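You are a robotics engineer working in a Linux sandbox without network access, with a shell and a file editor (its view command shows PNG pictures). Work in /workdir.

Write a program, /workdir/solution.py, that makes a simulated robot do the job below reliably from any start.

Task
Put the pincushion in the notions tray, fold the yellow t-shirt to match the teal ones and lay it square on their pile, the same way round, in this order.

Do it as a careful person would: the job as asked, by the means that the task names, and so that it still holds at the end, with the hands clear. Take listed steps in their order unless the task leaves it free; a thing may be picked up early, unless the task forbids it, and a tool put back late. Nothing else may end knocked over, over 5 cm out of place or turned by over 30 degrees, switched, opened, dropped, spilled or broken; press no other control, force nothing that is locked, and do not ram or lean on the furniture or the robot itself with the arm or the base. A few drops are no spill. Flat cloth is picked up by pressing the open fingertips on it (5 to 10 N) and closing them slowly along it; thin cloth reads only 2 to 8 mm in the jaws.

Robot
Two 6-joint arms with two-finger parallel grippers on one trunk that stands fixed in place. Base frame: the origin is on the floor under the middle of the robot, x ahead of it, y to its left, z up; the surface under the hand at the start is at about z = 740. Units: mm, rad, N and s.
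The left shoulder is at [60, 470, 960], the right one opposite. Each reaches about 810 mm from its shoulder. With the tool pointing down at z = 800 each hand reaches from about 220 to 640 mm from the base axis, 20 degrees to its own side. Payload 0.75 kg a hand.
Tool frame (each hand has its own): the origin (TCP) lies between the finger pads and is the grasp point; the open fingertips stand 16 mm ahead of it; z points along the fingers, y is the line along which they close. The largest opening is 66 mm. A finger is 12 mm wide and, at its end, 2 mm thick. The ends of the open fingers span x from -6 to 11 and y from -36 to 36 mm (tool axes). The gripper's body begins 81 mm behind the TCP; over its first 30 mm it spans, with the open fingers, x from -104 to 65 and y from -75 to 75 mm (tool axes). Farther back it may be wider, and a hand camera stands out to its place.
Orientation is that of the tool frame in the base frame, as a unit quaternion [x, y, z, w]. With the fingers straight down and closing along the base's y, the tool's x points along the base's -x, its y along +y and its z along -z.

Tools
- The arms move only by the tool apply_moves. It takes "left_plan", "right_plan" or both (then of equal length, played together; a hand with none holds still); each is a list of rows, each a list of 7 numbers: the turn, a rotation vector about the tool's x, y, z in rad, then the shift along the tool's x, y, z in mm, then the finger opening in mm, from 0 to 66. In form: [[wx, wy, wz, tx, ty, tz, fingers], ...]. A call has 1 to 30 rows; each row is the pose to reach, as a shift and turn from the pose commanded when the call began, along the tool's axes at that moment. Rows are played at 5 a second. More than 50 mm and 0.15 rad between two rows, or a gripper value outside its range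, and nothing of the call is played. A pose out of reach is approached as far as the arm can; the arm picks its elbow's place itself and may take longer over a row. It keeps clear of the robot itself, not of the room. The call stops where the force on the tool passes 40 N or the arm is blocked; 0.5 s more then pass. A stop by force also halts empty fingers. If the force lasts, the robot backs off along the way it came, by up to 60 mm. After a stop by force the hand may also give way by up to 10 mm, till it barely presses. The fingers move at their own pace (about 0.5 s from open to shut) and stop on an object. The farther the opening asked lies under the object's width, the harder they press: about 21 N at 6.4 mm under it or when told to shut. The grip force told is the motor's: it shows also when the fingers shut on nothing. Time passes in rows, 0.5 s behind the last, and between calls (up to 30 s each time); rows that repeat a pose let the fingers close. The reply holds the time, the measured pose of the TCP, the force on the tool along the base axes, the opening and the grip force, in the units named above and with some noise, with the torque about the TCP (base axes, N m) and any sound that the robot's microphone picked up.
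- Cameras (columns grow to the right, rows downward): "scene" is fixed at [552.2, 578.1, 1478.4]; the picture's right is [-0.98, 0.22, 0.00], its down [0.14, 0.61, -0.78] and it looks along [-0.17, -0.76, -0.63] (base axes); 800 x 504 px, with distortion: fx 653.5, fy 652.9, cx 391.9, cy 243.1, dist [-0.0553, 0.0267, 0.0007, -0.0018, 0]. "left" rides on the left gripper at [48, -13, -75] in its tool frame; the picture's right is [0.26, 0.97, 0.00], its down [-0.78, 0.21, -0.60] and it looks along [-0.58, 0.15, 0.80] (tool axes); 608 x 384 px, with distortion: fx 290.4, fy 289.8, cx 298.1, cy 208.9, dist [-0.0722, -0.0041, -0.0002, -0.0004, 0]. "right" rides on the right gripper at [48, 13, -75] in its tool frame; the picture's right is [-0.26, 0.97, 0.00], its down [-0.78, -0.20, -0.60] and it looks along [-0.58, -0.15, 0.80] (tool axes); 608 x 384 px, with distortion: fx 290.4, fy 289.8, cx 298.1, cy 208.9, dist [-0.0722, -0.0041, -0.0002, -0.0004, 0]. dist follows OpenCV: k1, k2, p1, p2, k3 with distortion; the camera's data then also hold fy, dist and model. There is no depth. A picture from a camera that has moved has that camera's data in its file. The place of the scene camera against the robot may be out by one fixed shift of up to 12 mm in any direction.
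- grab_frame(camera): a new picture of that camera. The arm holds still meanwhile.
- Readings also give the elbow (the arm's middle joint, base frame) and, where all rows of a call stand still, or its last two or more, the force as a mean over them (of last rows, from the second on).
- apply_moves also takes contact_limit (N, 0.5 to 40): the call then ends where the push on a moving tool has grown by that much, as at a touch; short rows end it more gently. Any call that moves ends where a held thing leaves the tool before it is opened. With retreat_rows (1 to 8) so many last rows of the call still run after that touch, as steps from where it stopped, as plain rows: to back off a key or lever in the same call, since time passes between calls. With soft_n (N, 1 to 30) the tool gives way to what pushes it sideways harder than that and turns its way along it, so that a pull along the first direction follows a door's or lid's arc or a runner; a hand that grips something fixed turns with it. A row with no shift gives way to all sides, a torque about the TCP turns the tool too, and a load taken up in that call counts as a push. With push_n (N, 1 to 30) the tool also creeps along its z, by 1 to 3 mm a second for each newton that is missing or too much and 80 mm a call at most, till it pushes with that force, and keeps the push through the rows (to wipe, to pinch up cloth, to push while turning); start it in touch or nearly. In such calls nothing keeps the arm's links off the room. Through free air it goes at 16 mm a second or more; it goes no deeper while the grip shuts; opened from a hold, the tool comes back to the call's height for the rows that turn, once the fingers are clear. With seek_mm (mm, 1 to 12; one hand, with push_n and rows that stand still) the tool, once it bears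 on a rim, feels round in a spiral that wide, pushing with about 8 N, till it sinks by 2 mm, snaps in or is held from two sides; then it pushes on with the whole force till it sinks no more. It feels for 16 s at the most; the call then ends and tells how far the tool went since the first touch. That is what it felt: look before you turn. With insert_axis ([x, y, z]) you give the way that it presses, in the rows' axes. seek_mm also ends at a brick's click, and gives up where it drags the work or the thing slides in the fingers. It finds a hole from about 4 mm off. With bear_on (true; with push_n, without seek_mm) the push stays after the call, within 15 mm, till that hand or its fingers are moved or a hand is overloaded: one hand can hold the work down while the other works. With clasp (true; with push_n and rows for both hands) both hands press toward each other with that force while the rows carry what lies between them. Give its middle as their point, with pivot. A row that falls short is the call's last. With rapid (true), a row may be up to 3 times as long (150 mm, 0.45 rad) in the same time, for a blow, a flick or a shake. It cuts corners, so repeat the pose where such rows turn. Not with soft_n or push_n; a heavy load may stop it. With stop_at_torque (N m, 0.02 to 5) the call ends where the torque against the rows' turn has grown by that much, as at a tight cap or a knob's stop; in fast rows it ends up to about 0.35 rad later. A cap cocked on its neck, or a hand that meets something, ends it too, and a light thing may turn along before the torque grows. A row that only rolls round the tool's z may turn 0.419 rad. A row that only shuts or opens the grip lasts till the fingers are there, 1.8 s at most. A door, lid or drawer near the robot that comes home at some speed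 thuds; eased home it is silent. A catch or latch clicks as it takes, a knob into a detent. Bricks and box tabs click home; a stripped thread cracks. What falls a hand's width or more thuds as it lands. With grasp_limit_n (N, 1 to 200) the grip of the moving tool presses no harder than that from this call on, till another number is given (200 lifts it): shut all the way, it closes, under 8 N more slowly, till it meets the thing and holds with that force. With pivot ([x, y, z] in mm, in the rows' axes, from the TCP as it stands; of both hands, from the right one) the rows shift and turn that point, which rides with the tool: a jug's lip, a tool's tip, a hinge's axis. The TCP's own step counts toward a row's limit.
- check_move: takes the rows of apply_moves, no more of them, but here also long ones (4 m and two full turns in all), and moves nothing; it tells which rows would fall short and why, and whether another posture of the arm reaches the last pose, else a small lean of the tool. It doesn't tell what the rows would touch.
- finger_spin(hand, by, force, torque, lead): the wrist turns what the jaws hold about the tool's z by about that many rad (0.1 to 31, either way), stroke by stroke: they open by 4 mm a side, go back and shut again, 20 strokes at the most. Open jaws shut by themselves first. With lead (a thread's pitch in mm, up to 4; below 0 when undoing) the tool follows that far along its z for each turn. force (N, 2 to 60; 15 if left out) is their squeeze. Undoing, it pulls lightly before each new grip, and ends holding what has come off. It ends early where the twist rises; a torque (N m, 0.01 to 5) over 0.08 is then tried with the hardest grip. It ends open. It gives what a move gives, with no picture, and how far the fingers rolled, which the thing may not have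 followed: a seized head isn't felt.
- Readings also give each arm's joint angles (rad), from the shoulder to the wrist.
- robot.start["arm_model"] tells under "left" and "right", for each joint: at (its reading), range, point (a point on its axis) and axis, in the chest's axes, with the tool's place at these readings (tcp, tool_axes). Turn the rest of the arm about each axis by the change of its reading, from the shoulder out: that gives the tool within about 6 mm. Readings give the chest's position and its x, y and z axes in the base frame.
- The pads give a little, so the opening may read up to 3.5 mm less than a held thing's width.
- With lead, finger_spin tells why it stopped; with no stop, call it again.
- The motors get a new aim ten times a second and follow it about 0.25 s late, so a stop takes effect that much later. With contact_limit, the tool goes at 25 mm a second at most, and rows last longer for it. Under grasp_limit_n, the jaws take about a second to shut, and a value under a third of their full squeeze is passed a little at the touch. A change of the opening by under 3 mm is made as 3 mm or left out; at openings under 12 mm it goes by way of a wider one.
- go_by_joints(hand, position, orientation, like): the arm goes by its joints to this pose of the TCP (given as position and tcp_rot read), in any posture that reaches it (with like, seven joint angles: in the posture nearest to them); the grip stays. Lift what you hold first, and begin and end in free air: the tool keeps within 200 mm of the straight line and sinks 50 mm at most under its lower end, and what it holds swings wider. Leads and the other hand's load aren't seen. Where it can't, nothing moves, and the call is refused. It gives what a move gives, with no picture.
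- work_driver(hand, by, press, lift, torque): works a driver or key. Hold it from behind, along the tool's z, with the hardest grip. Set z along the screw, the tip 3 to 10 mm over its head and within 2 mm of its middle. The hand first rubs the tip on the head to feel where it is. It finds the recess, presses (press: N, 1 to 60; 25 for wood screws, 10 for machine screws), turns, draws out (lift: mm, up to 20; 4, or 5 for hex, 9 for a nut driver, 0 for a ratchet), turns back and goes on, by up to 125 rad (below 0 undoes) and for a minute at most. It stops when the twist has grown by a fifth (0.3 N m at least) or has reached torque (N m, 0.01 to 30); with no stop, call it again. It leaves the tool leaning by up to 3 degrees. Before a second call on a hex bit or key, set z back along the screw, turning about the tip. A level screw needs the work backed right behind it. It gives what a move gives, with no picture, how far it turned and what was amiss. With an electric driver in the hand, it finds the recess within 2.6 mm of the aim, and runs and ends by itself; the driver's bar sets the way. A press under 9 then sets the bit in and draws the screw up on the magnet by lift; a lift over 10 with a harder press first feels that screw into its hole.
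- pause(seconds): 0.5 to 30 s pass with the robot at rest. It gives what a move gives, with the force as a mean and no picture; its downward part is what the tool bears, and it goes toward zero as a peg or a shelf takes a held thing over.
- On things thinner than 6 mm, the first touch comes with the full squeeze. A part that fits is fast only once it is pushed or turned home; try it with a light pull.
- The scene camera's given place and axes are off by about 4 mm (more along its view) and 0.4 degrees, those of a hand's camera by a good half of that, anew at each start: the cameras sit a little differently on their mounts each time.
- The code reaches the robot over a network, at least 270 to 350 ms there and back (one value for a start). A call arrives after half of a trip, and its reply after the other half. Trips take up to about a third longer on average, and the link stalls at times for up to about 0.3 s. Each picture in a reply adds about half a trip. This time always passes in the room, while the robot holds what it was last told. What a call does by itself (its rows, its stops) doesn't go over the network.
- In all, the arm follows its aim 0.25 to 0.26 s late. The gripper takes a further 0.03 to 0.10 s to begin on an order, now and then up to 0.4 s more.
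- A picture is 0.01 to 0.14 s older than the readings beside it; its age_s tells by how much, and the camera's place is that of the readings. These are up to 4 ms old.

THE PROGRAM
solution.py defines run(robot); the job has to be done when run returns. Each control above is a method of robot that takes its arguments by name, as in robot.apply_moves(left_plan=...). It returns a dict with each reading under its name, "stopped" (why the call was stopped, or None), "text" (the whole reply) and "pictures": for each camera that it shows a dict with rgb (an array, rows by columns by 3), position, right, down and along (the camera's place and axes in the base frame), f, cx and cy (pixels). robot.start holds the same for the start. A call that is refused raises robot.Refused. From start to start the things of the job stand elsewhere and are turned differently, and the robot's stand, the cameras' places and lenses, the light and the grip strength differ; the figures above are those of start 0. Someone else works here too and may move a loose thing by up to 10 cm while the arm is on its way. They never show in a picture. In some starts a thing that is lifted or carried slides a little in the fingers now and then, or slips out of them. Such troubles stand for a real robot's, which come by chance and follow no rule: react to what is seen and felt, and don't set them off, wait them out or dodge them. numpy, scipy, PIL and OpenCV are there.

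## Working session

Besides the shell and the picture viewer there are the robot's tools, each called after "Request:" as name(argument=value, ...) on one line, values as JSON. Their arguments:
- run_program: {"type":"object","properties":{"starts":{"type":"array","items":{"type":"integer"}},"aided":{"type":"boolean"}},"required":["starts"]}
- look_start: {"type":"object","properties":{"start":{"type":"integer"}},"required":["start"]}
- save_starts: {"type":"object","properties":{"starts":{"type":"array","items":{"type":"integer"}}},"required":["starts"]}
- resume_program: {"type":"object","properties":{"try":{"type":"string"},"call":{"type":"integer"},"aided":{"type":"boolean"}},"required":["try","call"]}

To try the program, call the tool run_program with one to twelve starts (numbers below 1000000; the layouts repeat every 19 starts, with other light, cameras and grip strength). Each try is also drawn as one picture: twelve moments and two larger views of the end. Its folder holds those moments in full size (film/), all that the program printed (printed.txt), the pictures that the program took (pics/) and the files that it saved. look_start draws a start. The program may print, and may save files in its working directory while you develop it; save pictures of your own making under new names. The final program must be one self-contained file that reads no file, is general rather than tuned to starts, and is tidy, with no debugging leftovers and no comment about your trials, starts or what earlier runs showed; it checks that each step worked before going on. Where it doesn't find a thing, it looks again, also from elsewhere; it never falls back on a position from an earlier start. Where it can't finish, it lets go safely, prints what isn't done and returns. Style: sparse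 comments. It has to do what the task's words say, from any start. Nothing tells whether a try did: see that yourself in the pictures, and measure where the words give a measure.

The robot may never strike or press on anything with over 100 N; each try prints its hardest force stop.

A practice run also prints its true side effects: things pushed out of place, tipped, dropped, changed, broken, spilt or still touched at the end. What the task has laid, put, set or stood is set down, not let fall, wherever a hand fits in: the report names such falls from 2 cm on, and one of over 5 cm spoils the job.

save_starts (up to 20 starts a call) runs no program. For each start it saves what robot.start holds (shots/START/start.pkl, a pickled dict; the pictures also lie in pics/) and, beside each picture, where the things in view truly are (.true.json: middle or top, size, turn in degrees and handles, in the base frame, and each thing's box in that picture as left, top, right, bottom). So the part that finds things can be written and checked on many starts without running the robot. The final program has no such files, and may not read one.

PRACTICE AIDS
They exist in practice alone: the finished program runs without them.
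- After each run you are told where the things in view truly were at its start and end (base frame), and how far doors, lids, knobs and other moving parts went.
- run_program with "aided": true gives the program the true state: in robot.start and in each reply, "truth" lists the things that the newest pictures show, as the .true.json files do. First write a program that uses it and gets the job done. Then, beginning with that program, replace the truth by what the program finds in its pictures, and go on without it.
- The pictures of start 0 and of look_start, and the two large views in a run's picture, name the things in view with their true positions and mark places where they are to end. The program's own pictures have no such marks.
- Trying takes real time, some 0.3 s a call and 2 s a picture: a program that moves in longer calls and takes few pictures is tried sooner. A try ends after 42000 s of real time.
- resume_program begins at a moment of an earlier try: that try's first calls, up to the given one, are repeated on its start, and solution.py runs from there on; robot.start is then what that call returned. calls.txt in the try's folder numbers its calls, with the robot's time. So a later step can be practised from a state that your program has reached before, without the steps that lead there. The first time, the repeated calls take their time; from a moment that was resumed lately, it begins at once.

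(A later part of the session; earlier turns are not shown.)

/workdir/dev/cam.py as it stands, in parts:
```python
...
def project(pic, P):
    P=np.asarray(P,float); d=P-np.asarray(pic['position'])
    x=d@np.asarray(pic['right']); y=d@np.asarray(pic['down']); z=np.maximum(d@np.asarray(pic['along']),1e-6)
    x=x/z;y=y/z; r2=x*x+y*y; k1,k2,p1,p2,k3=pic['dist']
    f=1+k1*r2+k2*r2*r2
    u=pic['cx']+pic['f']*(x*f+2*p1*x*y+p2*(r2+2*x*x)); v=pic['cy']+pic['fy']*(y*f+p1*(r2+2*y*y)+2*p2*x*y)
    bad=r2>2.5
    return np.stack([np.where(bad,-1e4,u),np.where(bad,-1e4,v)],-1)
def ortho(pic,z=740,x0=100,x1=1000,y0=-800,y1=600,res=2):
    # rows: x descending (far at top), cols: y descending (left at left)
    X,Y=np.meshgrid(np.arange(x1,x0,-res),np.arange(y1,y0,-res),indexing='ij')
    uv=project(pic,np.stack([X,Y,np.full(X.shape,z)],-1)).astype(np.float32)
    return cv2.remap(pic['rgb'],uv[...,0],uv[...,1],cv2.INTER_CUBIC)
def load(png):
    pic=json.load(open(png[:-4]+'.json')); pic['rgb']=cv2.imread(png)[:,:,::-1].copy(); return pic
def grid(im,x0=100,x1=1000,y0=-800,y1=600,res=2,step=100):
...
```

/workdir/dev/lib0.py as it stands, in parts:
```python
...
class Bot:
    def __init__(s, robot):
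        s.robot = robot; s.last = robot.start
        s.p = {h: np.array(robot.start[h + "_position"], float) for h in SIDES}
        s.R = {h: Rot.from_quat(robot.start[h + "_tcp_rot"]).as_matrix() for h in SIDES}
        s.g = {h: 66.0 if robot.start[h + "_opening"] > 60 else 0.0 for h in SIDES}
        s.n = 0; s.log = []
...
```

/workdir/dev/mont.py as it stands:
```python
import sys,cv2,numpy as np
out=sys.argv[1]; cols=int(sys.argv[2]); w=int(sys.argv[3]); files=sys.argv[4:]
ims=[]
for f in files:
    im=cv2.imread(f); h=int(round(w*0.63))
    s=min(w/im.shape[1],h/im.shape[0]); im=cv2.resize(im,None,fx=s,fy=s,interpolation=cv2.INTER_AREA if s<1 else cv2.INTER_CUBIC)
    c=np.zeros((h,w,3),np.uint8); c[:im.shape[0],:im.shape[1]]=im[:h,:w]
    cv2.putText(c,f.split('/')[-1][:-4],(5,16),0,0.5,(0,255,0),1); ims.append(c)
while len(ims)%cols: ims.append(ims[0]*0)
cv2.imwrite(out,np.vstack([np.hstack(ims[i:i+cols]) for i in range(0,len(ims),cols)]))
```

View /workdir/tmp/m0.png

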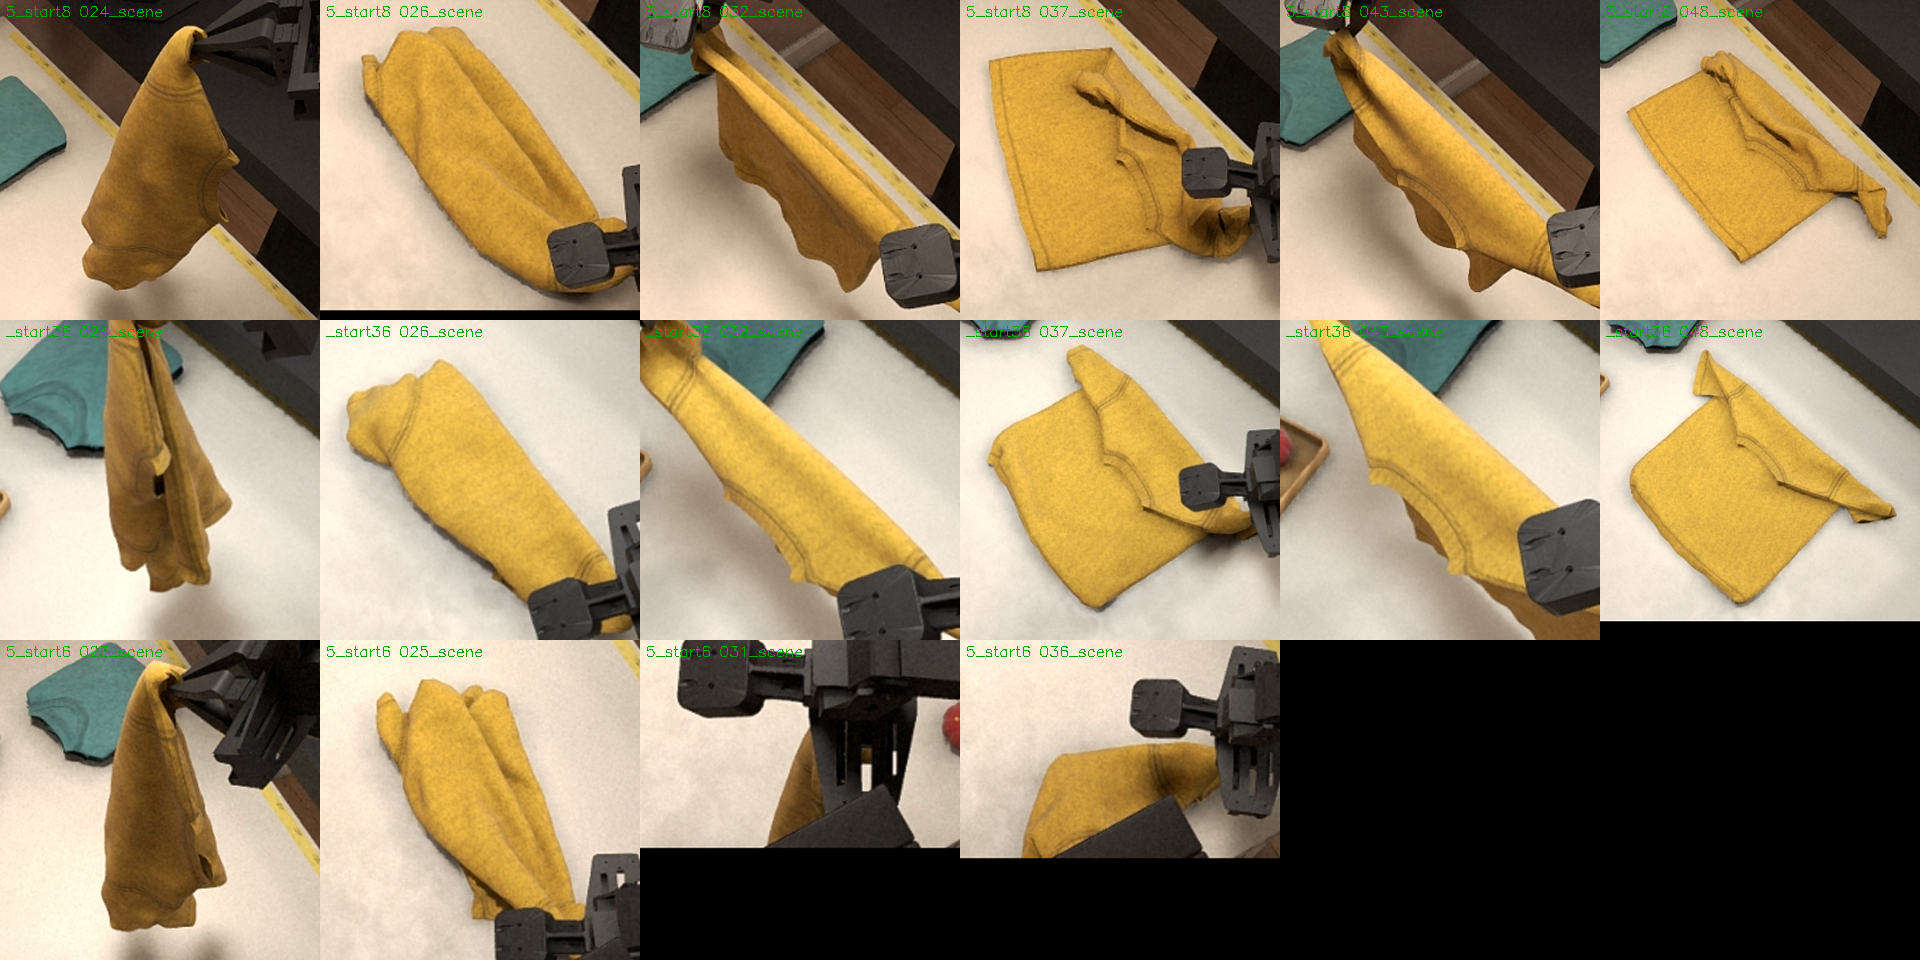

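View /workdir/tmp/m1.png

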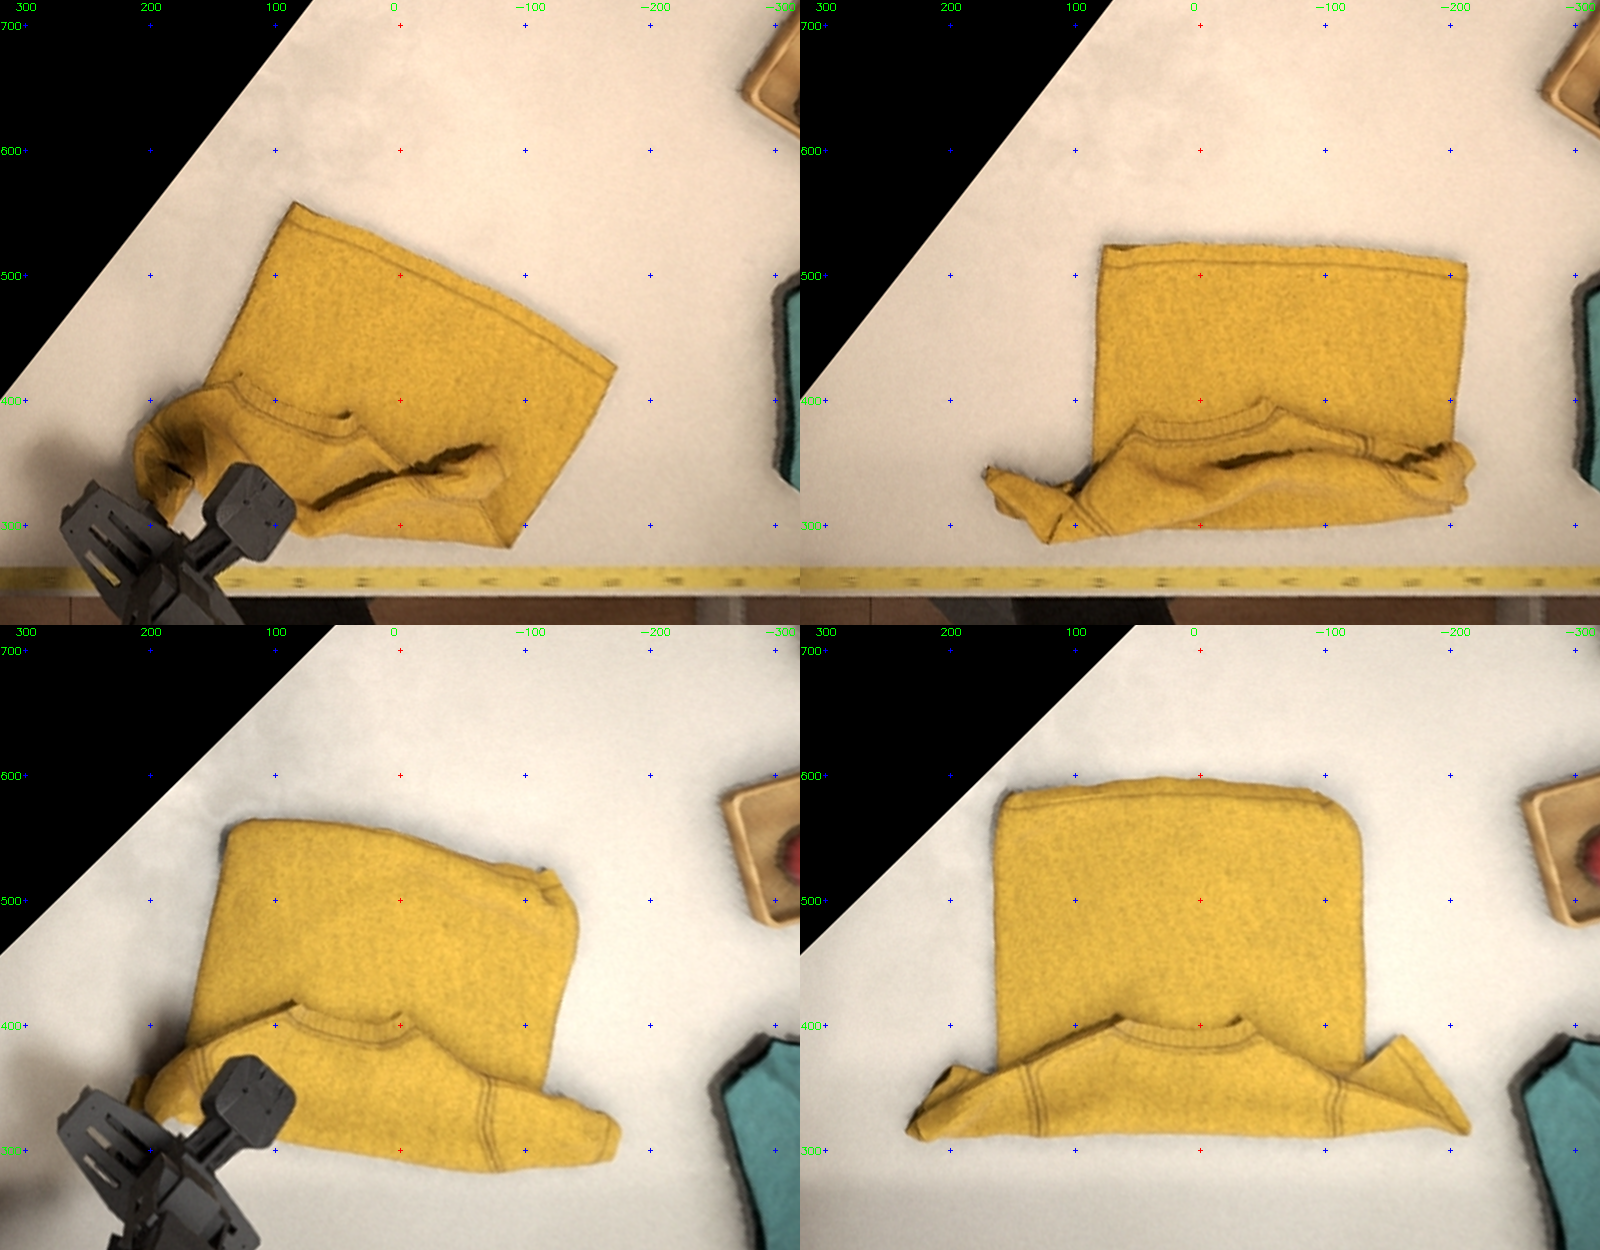

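```bash
cd /workdir; ls runs/005_start4/pics | head -8; python3 dev/mont.py tmp/m0.png 4 456 $(ls runs/005_start4/pics/*left.png | sed -n 2,9p) $(ls runs/005_start4/pics/*right.png | sed -n 2,9p); python3 - <<'EOF'
import pickle,glob
f=sorted(glob.glob('runs/005_start4/snap_*left*'))[0]
d=pickle.load(open(f,'rb')); print(f,d.keys(),d['truth'], {k:v for k,v in d['pictures']['left'].items() if k!='rgb'})
EOF
```

```text
000_left.json
000_left.png
000_right.json
000_right.png
000_scene.json
000_scene.png
002_scene.json
002_scene.png
runs/005_start4/snap_002_left_cal.pkl dict_keys(['stopped', 'text', 'taken', 'truth', 'pictures']) [{'name': 'pincushion', 'centre': [285.0, 117.0, 756.0], 'size': [53.0, 53.0, 33.0], 'yaw': 53.0, 'tilt': 0, 'foot_top_z': [740.0, 773.0]}, {'name': 'notions tray', 'top': [616.0, -370.0, 745.0], 'size': [160.0, 100.0], 'yaw': -72.0}, {'name': 'yellow t-shirt', 'centre': [424.0, -6.0, 770.0], 'corners': [[509.0, 36.0, 766.0], [345.0, 64.0, 745.0], [341.0, -80.0, 744.0], [468.0, -69.0, 804.0]], 'top_z': 839.0, 'own_corners': [[381.0, -43.0, 741.0], [366.0, 19.0, 741.0], [367.0, 74.0, 741.0], [472.0, -3.0, 741.0]], 'lies_open': 0.21, 'neck': [391.0, 36.0, 772.0]}, {'name': 'ball of yarn', 'centre': [710.0, 460.0, 1149.0], 'size': [155.0, 82.0, 78.0], 'yaw': 6.0, 'tilt': 0, 'foot_top_z': [1110.0, 1188.0]}, {'name': 'folded teal t-shirt', 'centre': [398.0, -420.0, 770.0], 'size': [180.0, 199.0, 20.0], 'yaw': -82.0, 'tilt': 0, 'foot_top_z': [760.0, 781.0]}, {'name': 'folded teal t-shirt', 'centre': [393.0, -425.0, 750.0], 'size': [180.0, 199.0, 20.0], 'yaw': -85.0, 'tilt': 0, 'foot_top_z': [737.0, 762.0]}] {'position': array([ 430.2,  183.6, 1053.3]), 'right': array([-0.4222,  0.873 ,  0.2442]), 'down': array([0.839 , 0.2744, 0.47  ]), 'along': array([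 0.3433,  0.4033, -0.8483]), 'f': 290.4, 'cx': 298.1, 'cy': 208.9, 'fy': 289.8, 'dist': array([-0.0722, -0.0041, -0.0002, -0.0004,  0.    ]), 'model': 'radial', 'age_s': 0.107}
```

View /workdir/tmp/m0.png

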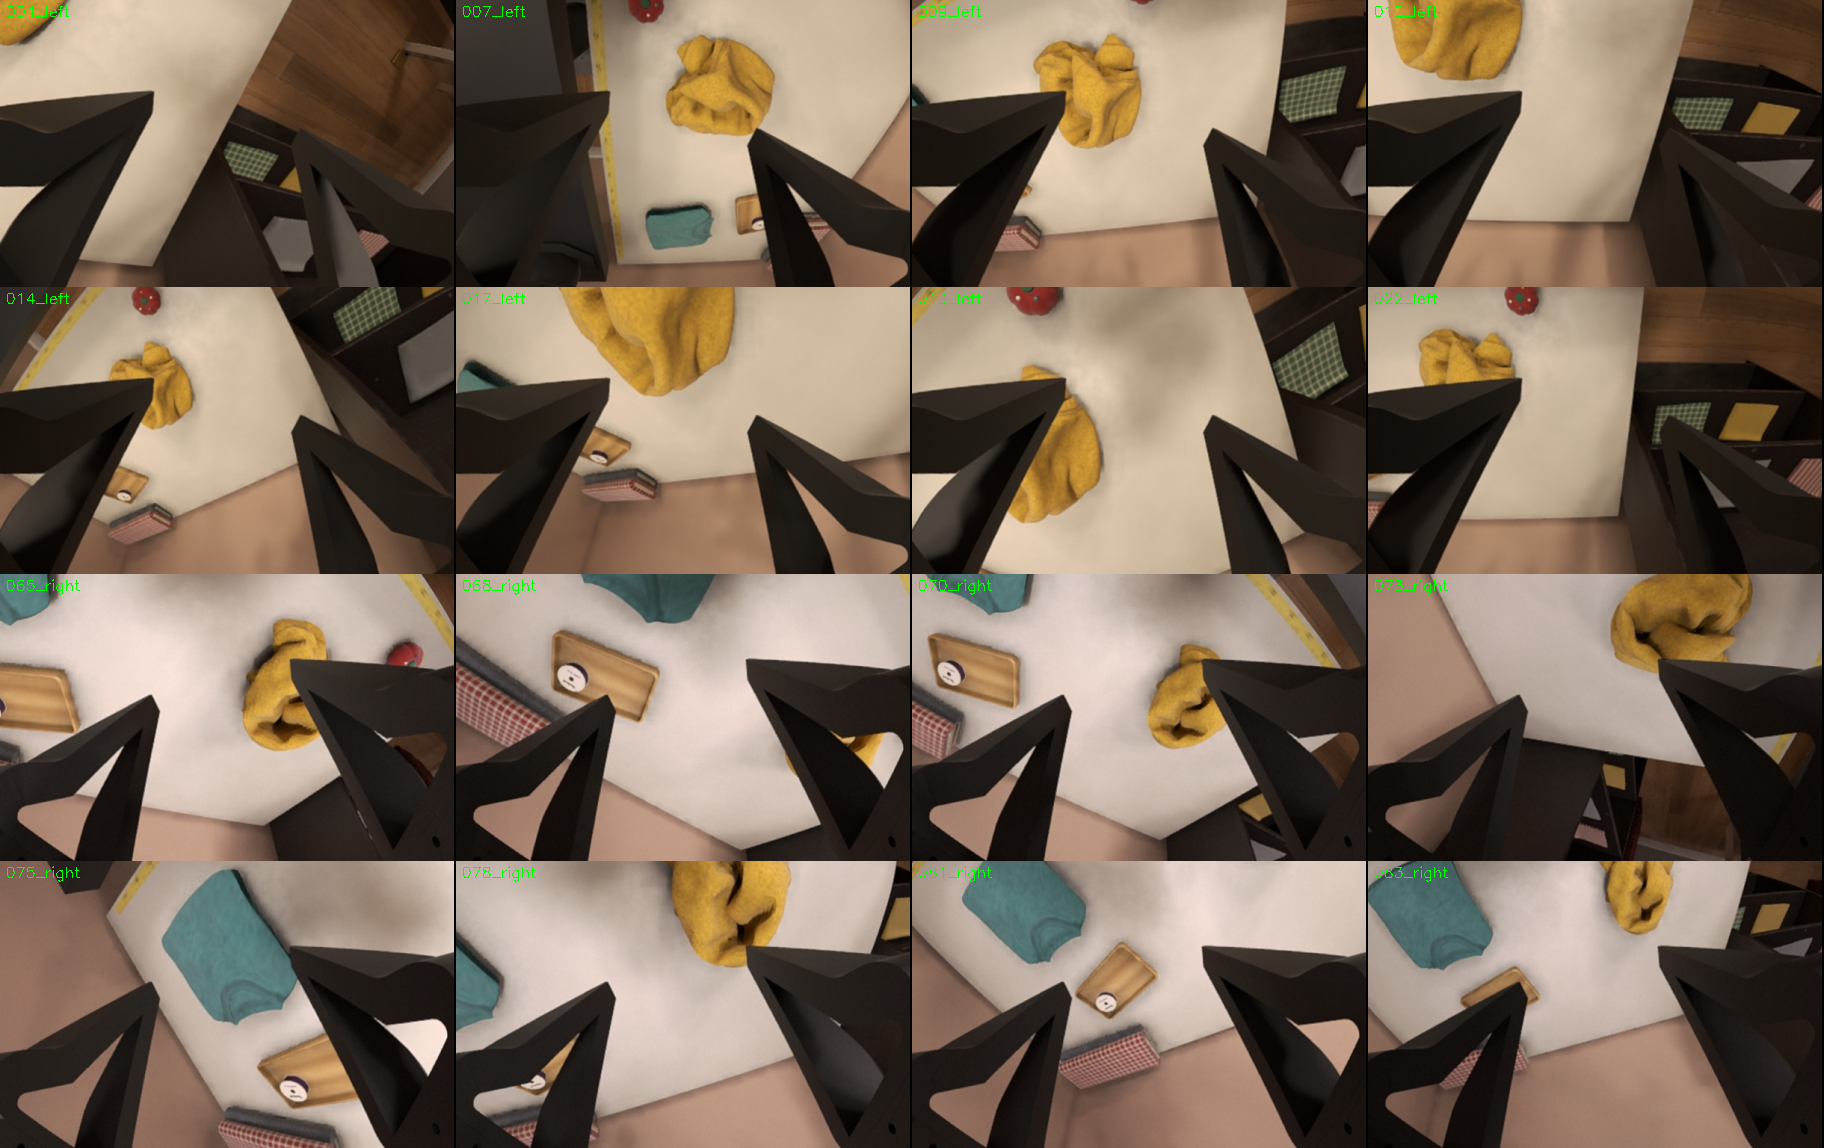

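```bash
cd /workdir; cat > dev/calib1.py <<'EOF'
import sys,glob,pickle,numpy as np,cv2
sys.path.insert(0,'dev')
from cam import *
from scipy.spatial.transform import Rotation as Rot
from scipy.optimize import least_squares
from scipy.ndimage import map_coordinates
np.set_printoptions(suppress=True,linewidth=200,precision=2)
def chain(model,q):
    """axes and points of the joints in the base frame"""
    R=np.eye(3); t=np.zeros(3); ax=[]; pt=[]
    for j in (0,1,3,4,5,6):
        a=R@np.array(model['axis'][j]); a/=np.linalg.norm(a); p=R@np.array(model['point'][j])+t
        ax.append(a); pt.append(p+[0,0,960])
        Q=Rot.from_rotvec(a*(q[j]-model['at'][j])).as_matrix(); R=Q@R; t=Q@(t-p)+p
    return np.array(ax),np.array(pt),R@np.array(model['tcp'])+t+[0,0,960]
def moved(pic,w,t):
    Q=Rot.from_rotvec(w).as_matrix(); p=dict(pic)
    for k in('right','down','along'): p[k]=Q@pic[k]
    p['position']=pic['position']+t; return p
def rays(pic,uv):
    K=np.array([[pic['f'],0,pic['cx']],[0,pic['fy'],pic['cy']],[0,0,1]])
    n=cv2.undistortPointsIter(np.array(uv,float).reshape(-1,1,2),K,np.array(pic['dist'],float),None,None,(3,30,1e-8)).reshape(-1,2)
    return n[:,:1]*pic['right']+n[:,1:]*pic['down']+pic['along']
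def loadrun(s,run='005'):
    st=pickle.load(open(f'shots/{s}/start.pkl','rb')); out=[]
    for f in sorted(glob.glob(f'runs/{run}_start{s}/read_*.pkl')):
        rd=pickle.load(open(f,'rb')); sn=pickle.load(open(glob.glob(f.replace('read_','snap_')[:-4]+'_*')[0],'rb'))
        h=list(sn['pictures'])[0]; pic=sn['pictures'][h]; q=rd[h+'_joint angles']
        ax,pt,tcp=chain(st['arm_model'][h],q)
        out.append(dict(h=h,pic=pic,q=np.array(q),ax=ax,pt=pt,tcp=np.array(rd[h+'_position']),R=Rot.from_quat(rd[h+'_tcp_rot']).as_matrix(),truth=sn['truth'],fk=tcp))
    return out
if __name__=='__main__':
    D=loadrun(4); print(np.array([d['fk']-d['tcp'] for d in D]).std(0))
    ims=[]
    for d in D[:6]+D[24:30]:
        kw=dict(res=2.4); ims.append(grid(ortho(d['pic'],**kw),**kw)[:,:,::-1])
    cv2.imwrite('tmp/m0.png',np.vstack([np.hstack(ims[i:i+3]) for i in range(0,12,3)]))
    for h in('left','right'):
        m=np.max([d['pic']['rgb'].max(2) for d in D if d['h']==h],0); cv2.imwrite(f'tmp/mask_{h}.png',m)
EOF
python3 dev/calib1.py
```

```text
[0.25 0.22 0.31]
```

View /workdir/tmp/m0.png

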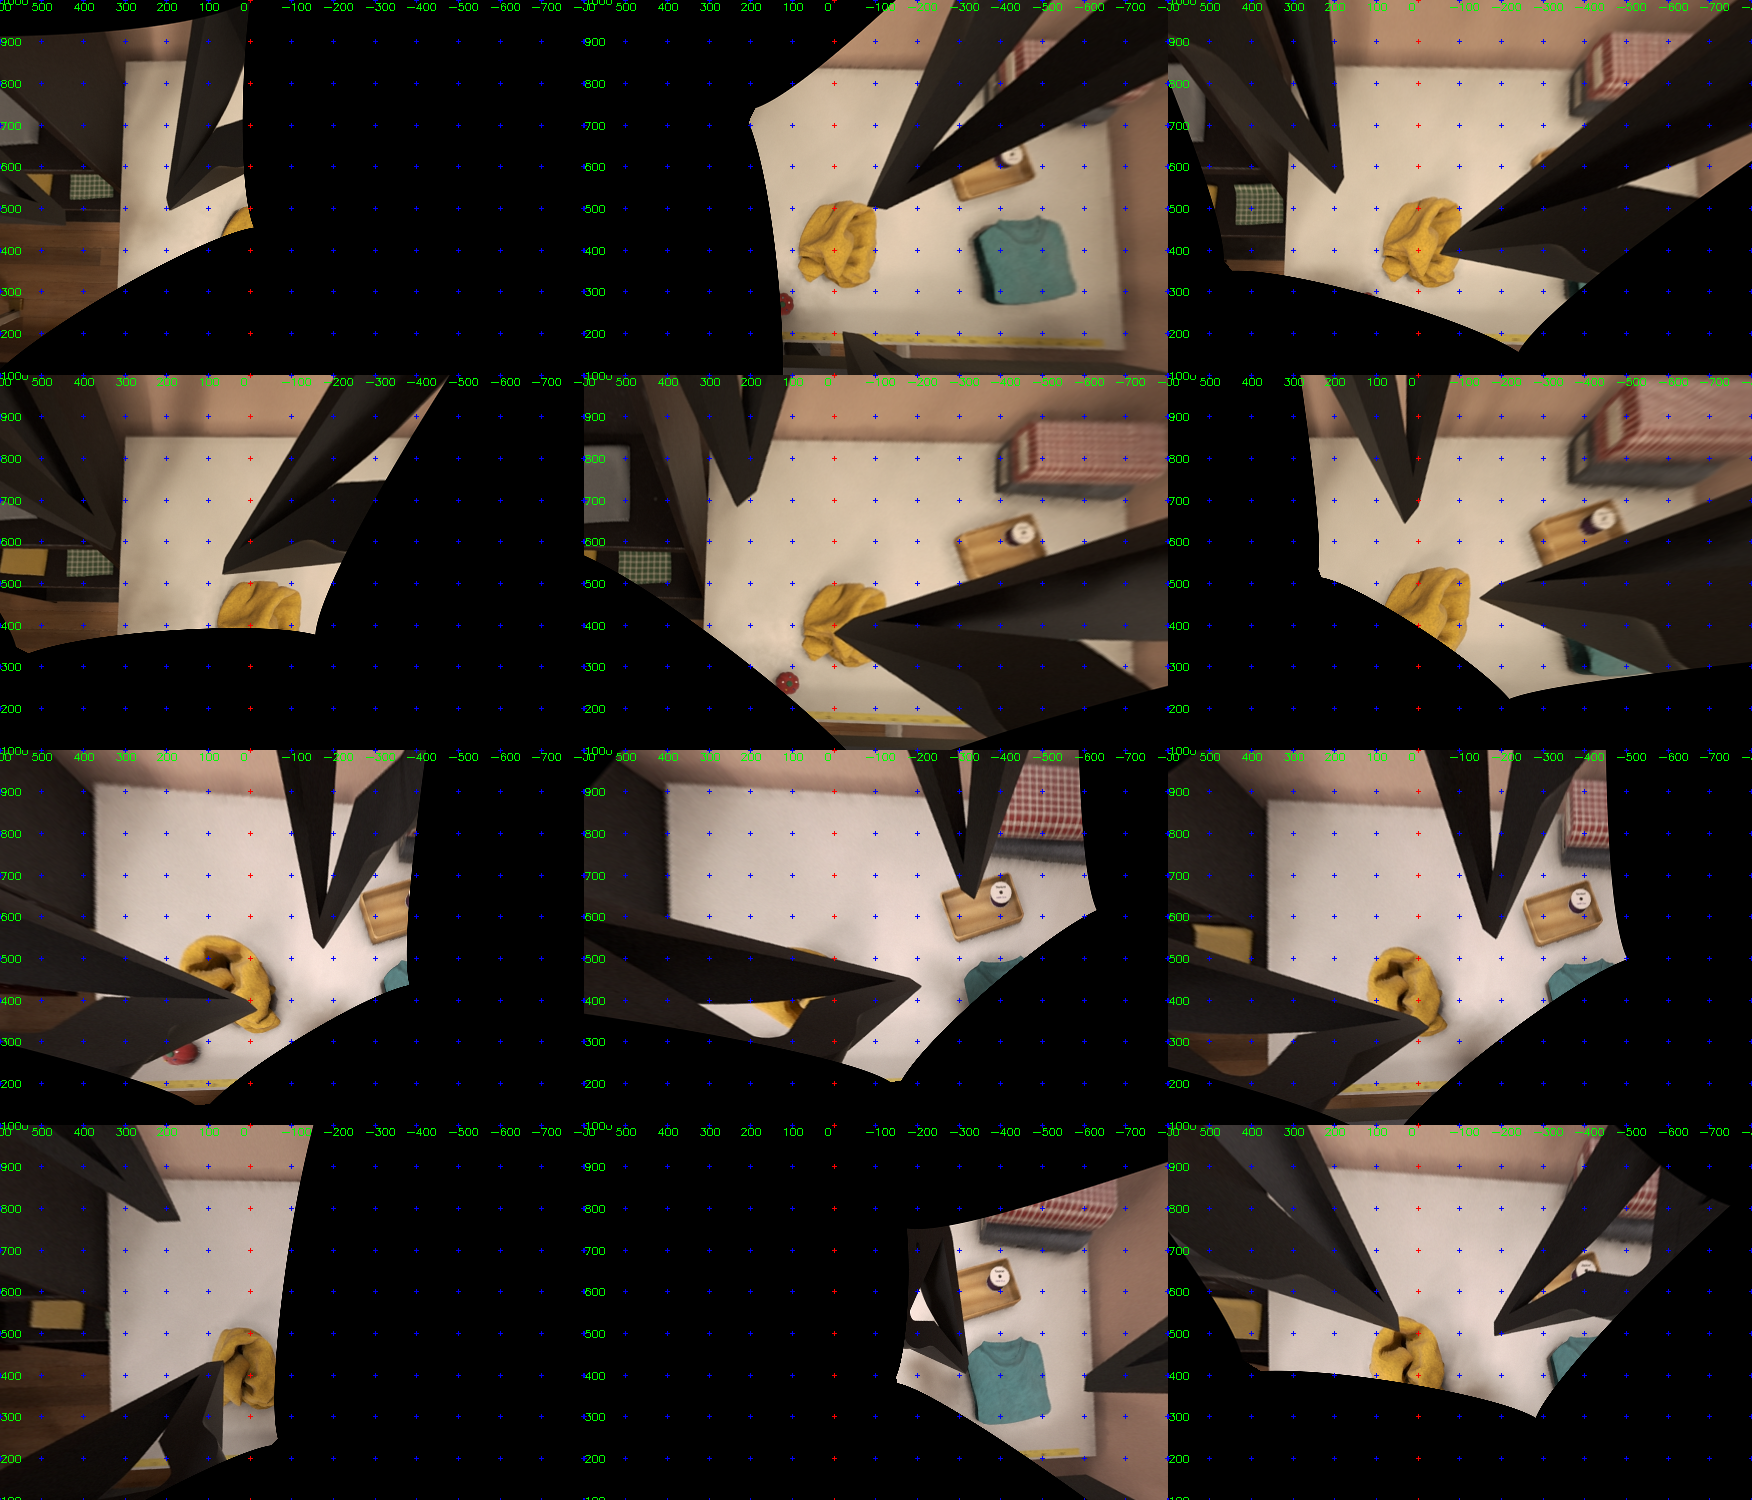

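```bash
cd /workdir; cat > dev/calib2.py <<'EOF'
from calib1 import *
def fingermask(D,h):
    m=np.max([d['pic']['rgb'].max(2) for d in D if d['h']==h],0)<90
    return cv2.dilate(cv2.morphologyEx(m.astype(np.uint8),cv2.MORPH_OPEN,np.ones((3,3))),np.ones((9,9)))>0
def edge_obs(pic,fm,E,rng):
    rgb=pic['rgb'].astype(np.float32); B=cv2.GaussianBlur(rgb[...,2],(0,0),0.8); out=[]
    hsv=cv2.cvtColor(cv2.GaussianBlur(pic['rgb'],(0,0),1.5),cv2.COLOR_RGB2HSV)
    for k,(axis,sg) in enumerate([(0,-1),(0,1),(1,-1),(1,1)]):
        t=np.arange(E[2]+70,E[3]-70,10.) if axis==0 else np.arange(E[0]+20,E[1]-20,10.)
        P=np.zeros((len(t),3)); P[:,2]=740; P[:,axis]=E[k]; P[:,1-axis]=t
        e=np.zeros(3); e[1-axis]=1; o=np.zeros(3); o[axis]=sg
        u=project(pic,P); tang=project(pic,P+e)-u; n=np.stack([tang[:,1],-tang[:,0]],1); n/=np.linalg.norm(n,axis=1,keepdims=True)+1e-9
        n*=np.sign(np.sum(n*(project(pic,P+o)-u),1))[:,None]
        s=np.arange(-rng,rng+.1,0.5)
        for ui,ni in zip(u,n):
            if not(4<ui[0]<603 and 4<ui[1]<379): continue
            xy=ui+s[:,None]*ni; pr=map_coordinates(B,[xy[:,1],xy[:,0]],order=1,mode='nearest')
            g=-np.gradient(pr); c=np.nonzero((g[1:-1]>g[:-2])&(g[1:-1]>=g[2:])&(g[1:-1]>max(2.5,.4*g.max())))[0]
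            if not len(c): continue
            i=c[0]+1; d=.5*(g[i-1]-g[i+1])/(g[i-1]-2*g[i]+g[i+1]); p=ui+(s[i]+.5*d)*ni
            q=(p-4*ni).astype(int)
            if not(3<p[0]<604 and 3<p[1]<380) or fm[int(p[1]),int(p[0])] or not(0<=q[0]<608 and 0<=q[1]<384) or hsv[q[1],q[0],1]>75 or hsv[q[1],q[0],2]<90: continue
            out.append((k,*p))
    return np.array(out).reshape(-1,3)
def pin_obs(pic,fm,P):
    hsv=cv2.cvtColor(pic['rgb'],cv2.COLOR_RGB2HSV); m=(((hsv[...,0]<7)|(hsv[...,0]>172))&(hsv[...,1]>130)&(hsv[...,2]>35)).astype(np.uint8)
    cs,_=cv2.findContours(cv2.morphologyEx(m,cv2.MORPH_CLOSE,np.ones((3,3))),cv2.RETR_EXTERNAL,cv2.CHAIN_APPROX_NONE); u=project(pic,P)
    for c in cs:
        hull=cv2.convexHull(c); M=cv2.moments(hull)
        if M['m00']<150: continue
        p=np.array([M['m10'],M['m01']])/M['m00']; c=c[:,0]
        if np.linalg.norm(p-u)<40 and not fm[c[:,1],c[:,0]].any() and c.min()>1 and c[:,0].max()<606 and c[:,1].max()<382: return p
def gravity(d):
    ax,pt=d['ax'],d['pt']; coms=[(pt[1]+pt[2])/2,(pt[2]+pt[4])/2,pt[4],(pt[4]+d['tcp'])/2-15*d['R'][:,0]]; ms=[.8,.6,.3,.7]; first=[1,2,3,5]
    tau=np.zeros(6)
    for c,m,f in zip(coms,ms,first):
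        for j in range(f+1): tau[j]+=ax[j]@np.cross(c-pt[j],[0,0,-9.81*m])/1000
    return tau
def twist(d,dq,at):
    w=(d['ax']*dq[:,None]).sum(0); t=(np.cross(d['ax'],at-d['pt'])*dq[:,None]).sum(0); return w,t
def fit(s,mode,verbose=True):
    D=loadrun(s); FM={h:fingermask(D,h) for h in('left','right')}
    P=np.array([t for d in D for t in d['truth'] if t['name']=='pincushion'][0]['centre'])
    E={1:[225,885,-690,310],4:[225,885,-685,315],12:[225,885,-600,395]}[s]
    for d in D: d['tau']=gravity(d)
    NP=6+6+6+6
    def pose(x,i,d):
        y=x[4:4+NP] if d['h']=='left' else x[4+NP:4+2*NP]
        dq=y[:6]+y[6:12]*d['tau']+y[12:18]*np.tanh(d['tau']/0.02)+x[4+2*NP+6*i:4+2*NP+6*i+6]
        w,t=twist(d,np.radians(dq),d['pic']['position'])
        wt,tt=twist(d,np.radians(dq),d['tcp'])
        return moved(d['pic'],w+d['R']@np.radians(y[18:21]),t+d['R']@y[21:24]),wt,tt
    sig=np.r_[[30]*4,np.tile(np.r_[[3]*6,[mode[0]]*6,[mode[1]]*6,[.25]*3,[2]*3],2),[mode[2]]*(6*len(D))]
    x0=np.r_[E,np.zeros(len(sig)-4)]; x=x0.copy()
    def res_i(x,i,d):
        pic,_,_=pose(x,i,d); r=[]
        if len(d['e']):
            k=d['e'][:,0].astype(int); Q=np.array([pic['right'],pic['down'],pic['along']]); ray=d['n']@Q
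            ax=k//2; c=pic['position']; nrm=np.zeros((len(k),3)); nrm[np.arange(len(k)),ax]=c[2]-740; nrm[:,2]=x[k]-c[ax]
            nrm/=np.linalg.norm(nrm,axis=1,keepdims=True); r.append(290*np.sum(nrm*ray,1)/np.linalg.norm(ray,axis=1))
        if d['p'] is not None: r.append(2*(project(pic,P)-d['p']))
        return np.concatenate(r) if r else np.zeros(0)
    for rng,c in((35,8),(20,4),(10,2),(6,1),(4,.7),(4,.7)):
        for i,d in enumerate(D):
            pic,_,_=pose(x,i,d); d['e']=edge_obs(pic,FM[d['h']],x[:4],rng); d['p']=pin_obs(pic,FM[d['h']],P)
            if len(d['e']): d['n']=rays(d['pic'],d['e'][:,1:])@np.linalg.inv(np.array([d['pic']['right'],d['pic']['down'],d['pic']['along']]))
        for it in range(4):
            H=np.diag(1/sig**2); g=(x-x0)/sig**2; allr=[]
            for i,d in enumerate(D):
                r=res_i(x,i,d); allr.append(r)
                if not len(r): continue
                o=4 if d['h']=='left' else 4+NP; idx=np.r_[0:4,o:o+NP,4+2*NP+6*i:4+2*NP+6*i+6]; J=np.zeros((len(r),len(idx)))
                for a,j in enumerate(idx):
                    y=x.copy(); y[j]+=1e-3; J[:,a]=(res_i(y,i,d)-r)/1e-3
                w=1/(1+(r/c)**2)**2/max(c,1)**2; H[np.ix_(idx,idx)]+=J.T@(J*w[:,None]); g[idx]+=J.T@(w*r)
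            x-=np.linalg.solve(H,g)
    r=np.concatenate(allr); print('start',s,mode,'n',len(r),'median px',np.median(abs(r)).round(2),'80%',np.percentile(abs(r),80).round(2),'E',x[:4])
    if verbose:
        for h,o in(('left',4),('right',4+NP)):
            print(' ',h,'off',x[o:o+6],'compl',x[o+6:o+12],'lash',x[o+12:o+18],'mount',x[o+18:o+24])
            T=np.array([np.r_[np.degrees(pose(x,i,d)[1]),pose(x,i,d)[2]] for i,d in enumerate(D) if d['h']==h]); print('    tcp err mean',T.mean(0),'std',T.std(0))
            F=np.array([x[4+2*NP+6*i:4+2*NP+6*i+6] for i,d in enumerate(D) if d['h']==h]); print('    free std',F.std(0))
    return D,x,pose
if __name__=='__main__':
    for s in(1,4,12):
        fit(s,(1e-3,1e-3,1e-3)); fit(s,(1,1e-3,1e-3)); fit(s,(1,.5,1e-3)); fit(s,(1,.5,.2))
EOF
time python3 dev/calib2.py
```

```text
start 1 (0.001, 0.001, 0.001) n 3852 median px 0.14 80% 0.3 E [ 226.83  889.37 -686.12  310.4 ]
  left off [-2.42 -0.35 -0.23  7.12 -1.68  0.03] compl [ 0.  0. -0.  0. -0.  0.] lash [ 0. -0. -0. -0. -0.  0.] mount [ 0.03 -0.22 -0.01  1.14  0.8  -2.2 ]
    tcp err mean [-6.48  3.28  2.28  1.75 -6.87  4.6 ] std [0.49 0.93 1.34 2.61 1.82 3.07]
    free std [0. 0. 0. 0. 0. 0.]
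  right off [ 1.16  0.29 -0.36 -4.15 -1.72  1.64] compl [ 0.  0. -0.  0. -0. -0.] lash [ 0.  0. -0.  0. -0.  0.] mount [-0.11 -0.22  0.01 -3.91 -0.7   3.  ]
    tcp err mean [-2.44 -3.48 -0.04  8.81 -0.59  0.12] std [0.83 0.64 0.83 1.37 2.29 2.17]
    free std [0. 0. 0. 0. 0. 0.]
start 1 (1, 0.001, 0.001) n 3852 median px 0.13 80% 0.28 E [ 226.24  889.62 -685.71  311.47]
  left off [-2.4  -1.23  0.84  7.07 -1.95  0.04] compl [ 0.    0.04 -0.08  0.16  0.03  0.56] lash [ 0. -0.  0. -0.  0.  0.] mount [ 0.03 -0.16 -0.    0.25  0.71 -1.68]
    tcp err mean [-6.51  3.2   2.28  0.22 -5.4   5.26] std [0.5  0.94 1.33 2.63 1.73 3.1 ]
    free std [0. 0. 0. 0. 0. 0.]
  right off [ 1.21  0.41 -0.81 -4.14 -1.69  1.69] compl [ 0.   -0.01  0.1   0.13 -0.22 -0.2 ] lash [ 0.  0. -0.  0.  0.  0.] mount [-0.08 -0.24  0.01 -3.44 -0.17  2.79]
    tcp err mean [-2.43 -3.47 -0.04  8.86 -0.08  0.1 ] std [0.84 0.63 0.83 1.37 2.33 2.1 ]
    free std [0. 0. 0. 0. 0. 0.]
start 1 (1, 0.5, 0.001) n 3853 median px 0.13 80% 0.28 E [ 226.29  889.65 -685.77  311.41]
  left off [-2.4  -1.17  0.72  7.07 -1.94  0.04] compl [ 0.    0.04 -0.07  0.18 -0.    0.02] lash [ 0.   -0.03  0.02 -0.01  0.    0.08] mount [ 0.03 -0.16 -0.01  0.3   0.76 -1.63]
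    tcp err mean [-6.52  3.2   2.27  0.27 -5.47  5.27] std [0.5  0.94 1.33 2.63 1.73 3.1 ]
    free std [0. 0. 0. 0. 0. 0.]
  right off [ 1.21  0.39 -0.78 -4.14 -1.69  1.68] compl [ 0.   -0.01  0.1   0.13 -0.24 -0.21] lash [ 0.    0.01 -0.02  0.    0.01  0.  ] mount [-0.08 -0.24  0.01 -3.48 -0.19  2.8 ]
    tcp err mean [-2.43 -3.47 -0.04  8.86 -0.12  0.11] std [0.84 0.63 0.83 1.36 2.33 2.1 ]
    free std [0. 0. 0. 0. 0. 0.]
start 1 (1, 0.5, 0.2) n 3850 median px 0.07 80% 0.18 E [ 226.49  890.45 -688.54  309.58]
  left off [-2.4  -0.72  0.09  7.08 -1.82  0.05] compl [ 0.    0.   -0.01  0.19  0.04 -0.  ] lash [ 0.   -0.02  0.   -0.03 -0.    0.01] mount [ 0.04 -0.09 -0.    0.26  0.11 -0.51]
    tcp err mean [-6.6   3.12  2.28  1.06 -6.26  6.05] std [0.47 0.94 1.3  2.66 1.87 3.2 ]
    free std [0.02 0.03 0.02 0.04 0.03 0.04]
  right off [ 1.16  0.61 -0.34 -4.19 -1.87  1.63] compl [ 0.   -0.02 -0.01 -0.16 -0.27 -0.01] lash [ 0.    0.02 -0.01 -0.02  0.   -0.04] mount [-0.02 -0.21  0.   -2.56 -0.22  1.09]
    tcp err mean [-2.49 -3.5  -0.04  9.6  -0.3  -1.07] std [0.85 0.59 0.83 1.43 2.55 2.18]
    free std [0.02 0.03 0.02 0.04 0.03 0.02]
start 4 (0.001, 0.001, 0.001) n 3746 median px 0.19 80% 0.39 E [ 219.55  882.87 -684.99  314.13]
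  left off [ 0.69 -0.03 -0.01 -1.9  -1.48  1.77] compl [ 0.  0. -0.  0. -0. -0.] lash [ 0. -0. -0.  0. -0. -0.] mount [-0.05  0.3   0.05 -2.63 -3.    3.43]
    tcp err mean [ 0.19 -2.3   1.1   4.01 -3.07  0.51] std [0.37 0.35 0.41 0.8  0.75 0.96]
    free std [0. 0. 0. 0. 0. 0.]
  right off [ 0.65  0.44 -0.47 -2.63  1.46  2.1 ] compl [ 0. -0. -0. -0.  0. -0.] lash [ 0.  0. -0.  0.  0. -0.] mount [-0.09  0.04  0.03 -4.73 -1.51 -3.42]
    tcp err mean [-2.75 -0.07 -1.13 -0.28 -4.49 -0.83] std [0.51 0.72 0.58 1.36 1.07 1.62]
    free std [0. 0. 0. 0. 0. 0.]
start 4 (1, 0.001, 0.001) n 3772 median px 0.16 80% 0.35 E [ 219.5   883.51 -684.35  316.17]
  left off [ 0.67 -1.27  1.19 -1.96 -1.79  1.74] compl [ 0.    0.07 -0.07  0.19  0.23 -0.2 ] lash [ 0. -0.  0.  0. -0. -0.] mount [-0.04  0.36  0.05 -3.33 -2.82  4.75]
    tcp err mean [ 0.15 -2.43  1.09  2.24 -0.79  1.88] std [0.37 0.34 0.43 0.65 0.83 0.97]
    free std [0. 0. 0. 0. 0. 0.]
  right off [ 0.64  1.57 -1.29 -2.55  1.64  2.08] compl [ 0.   -0.07  0.02 -0.36 -0.26 -0.75] lash [ 0.  0. -0.  0.  0. -0.] mount [ 0.03 -0.12  0.02 -2.19 -0.04 -4.82]
    tcp err mean [-2.75  0.07 -1.14  2.15 -2.85 -2.03] std [0.53 0.72 0.57 1.25 1.07 1.7 ]
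    free std [0. 0. 0. 0. 0. 0.]
start 4 (1, 0.5, 0.001) n 3775 median px 0.17 80% 0.33 E [ 219.98  884.32 -684.95  316.21]
  left off [ 0.67 -1.1   1.11 -1.97 -1.77  1.73] compl [ 0.    0.06 -0.09  0.02  0.21  0.01] lash [ 0.   -0.03  0.03  0.02 -0.   -0.07] mount [-0.02  0.33  0.04 -3.17 -2.49  4.41]
    tcp err mean [ 0.17 -2.44  1.08  2.53 -1.05  1.65] std [0.38 0.33 0.42 0.63 0.83 0.98]
    free std [0. 0. 0. 0. 0. 0.]
  right off [ 0.59  1.57 -0.92 -2.53  1.64  2.05] compl [ 0.   -0.06 -0.09 -1.26 -0.32 -0.25] lash [ 0.    0.04 -0.03  0.07  0.04 -0.02] mount [ 0.04 -0.13  0.02 -1.97 -0.12 -5.15]
    tcp err mean [-2.75  0.08 -1.15  2.7  -2.89 -2.18] std [0.53 0.72 0.57 1.27 1.08 1.7 ]
    free std [0. 0. 0. 0. 0. 0.]
start 4 (1, 0.5, 0.2) n 3776 median px 0.07 80% 0.17 E [ 220.21  884.71 -684.9   315.8 ]
  left off [ 0.97 -0.12  0.24 -2.04 -1.39  2.08] compl [ 0.    0.03 -0.07 -0.06 -0.14 -0.  ] lash [ 0.   -0.    0.01  0.1  -0.04 -0.11] mount [-0.06  0.11  0.01 -1.42 -1.78  1.34]
    tcp err mean [ 0.4  -2.25  1.13  2.7  -4.39 -0.61] std [0.43 0.3  0.44 1.   0.87 1.1 ]
    free std [0.04 0.03 0.02 0.07 0.04 0.02]
  right off [ 0.62  1.45 -1.19 -2.54  2.06  2.06] compl [ 0.   -0.07 -0.09 -0.4   0.1   0.04] lash [ 0.    0.04 -0.03  0.04  0.    0.08] mount [ 0.05 -0.16  0.01 -2.64 -0.57 -2.42]
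    tcp err mean [-2.75  0.07 -1.12  2.01 -3.09  0.52] std [0.51 0.73 0.59 1.33 1.   1.59]
    free std [0.03 0.03 0.02 0.05 0.03 0.03]
start 12 (0.001, 0.001, 0.001) n 3845 median px 0.17 80% 0.34 E [ 213.53  875.71 -634.93  364.17]
  left off [ 0.03  0.2  -0.38 -0.16  2.1  -2.89] compl [ 0.  0. -0. -0. -0. -0.] lash [ 0.  0. -0.  0. -0. -0.] mount [ 0.21 -0.22  0.03  0.74  0.47  0.32]
    tcp err mean [ 1.53  1.14 -2.84 -3.81  4.17  0.03] std [0.39 0.56 0.17 0.54 0.64 1.37]
    free std [0. 0. 0. 0. 0. 0.]
  right off [ 0.66  0.27 -0.12 -2.67  2.2  -1.65] compl [ 0. -0.  0.  0. -0.  0.] lash [ 0.  0. -0.  0. -0.  0.] mount [-0.2  -0.11  0.01 -0.92 -1.6  -3.71]
    tcp err mean [-3.41  0.61  2.51 -3.74 -6.5  -1.73] std [0.35 0.81 0.59 1.8  1.57 2.31]
    free std [0. 0. 0. 0. 0. 0.]
start 12 (1, 0.001, 0.001) n 3850 median px 0.16 80% 0.32 E [ 213.89  876.35 -634.26  365.17]
  left off [ 0.01 -0.05 -0.1  -0.19  1.99 -2.89] compl [ 0.    0.02 -0.01 -0.09 -0.06 -0.23] lash [ 0. -0. -0.  0. -0. -0.] mount [ 0.22 -0.19  0.02  0.45  0.76 -0.14]
    tcp err mean [ 1.55  1.1  -2.83 -4.01  4.68 -0.14] std [0.38 0.56 0.16 0.62 0.62 1.36]
    free std [0. 0. 0. 0. 0. 0.]
  right off [ 0.71  0.97 -1.47 -2.67  2.39 -1.59] compl [ 0.   -0.04  0.21  0.05 -0.4   0.27] lash [ 0.  0. -0.  0. -0.  0.] mount [-0.14 -0.18  0.01  0.27 -0.75 -4.26]
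    tcp err mean [-3.44  0.67  2.5  -2.12 -5.17 -2.17] std [0.34 0.83 0.6  1.58 1.39 2.45]
    free std [0. 0. 0. 0. 0. 0.]
start 12 (1, 0.5, 0.001) n 3843 median px 0.16 80% 0.32 E [ 213.92  876.18 -633.91  365.26]
  left off [ 0.01 -0.02 -0.04 -0.19  1.99 -2.89] compl [ 0.    0.02 -0.03 -0.23 -0.06 -0.05] lash [ 0.   -0.   -0.    0.02 -0.   -0.04] mount [ 0.23 -0.2   0.02  0.5   0.86 -0.35]
    tcp err mean [ 1.57  1.12 -2.83 -3.98  4.67 -0.38] std [0.39 0.56 0.16 0.61 0.6  1.37]
    free std [0. 0. 0. 0. 0. 0.]
  right off [ 0.72  0.88 -1.39 -2.66  2.47 -1.6 ] compl [ 0.   -0.03  0.18 -0.37 -0.33 -0.37] lash [ 0.    0.02 -0.04  0.04  0.    0.09] mount [-0.16 -0.19  0.01  0.29 -0.93 -3.56]
    tcp err mean [-3.43  0.67  2.52 -2.27 -5.15 -1.62] std [0.35 0.83 0.58 1.57 1.43 2.43]
    free std [0. 0. 0. 0. 0. 0.]
start 12 (1, 0.5, 0.2) n 3847 median px 0.07 80% 0.17 E [ 214.55  878.27 -635.01  363.52]
  left off [ 0.1   0.12 -0.24 -0.23  1.87 -2.84] compl [ 0.    0.01 -0.01 -0.07 -0.05 -0.01] lash [ 0.    0.   -0.01 -0.02 -0.02 -0.04] mount [ 0.07 -0.15  0.02  0.47 -0.43  0.03]
    tcp err mean [ 1.48  0.98 -2.86 -3.62  3.5  -0.52] std [0.37 0.54 0.15 0.49 0.6  1.33]
    free std [0.02 0.03 0.01 0.02 0.01 0.01]
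  right off [ 0.77  0.25 -0.61 -2.77  2.43 -1.54] compl [ 0.   -0.    0.05 -0.02 -0.06 -0.02] lash [ 0.    0.01 -0.02  0.04  0.01  0.08] mount [-0.04 -0.11 -0.01 -0.72 -0.28 -1.63]
    tcp err mean [-3.45  0.44  2.53 -3.47 -5.94  0.16] std [0.36 0.77 0.59 1.56 1.61 2.35]
    free std [0.04 0.04 0.03 0.04 0.03 0.03]
real	1m23.942s
user	1m26.585s
sys	0m2.272s
```

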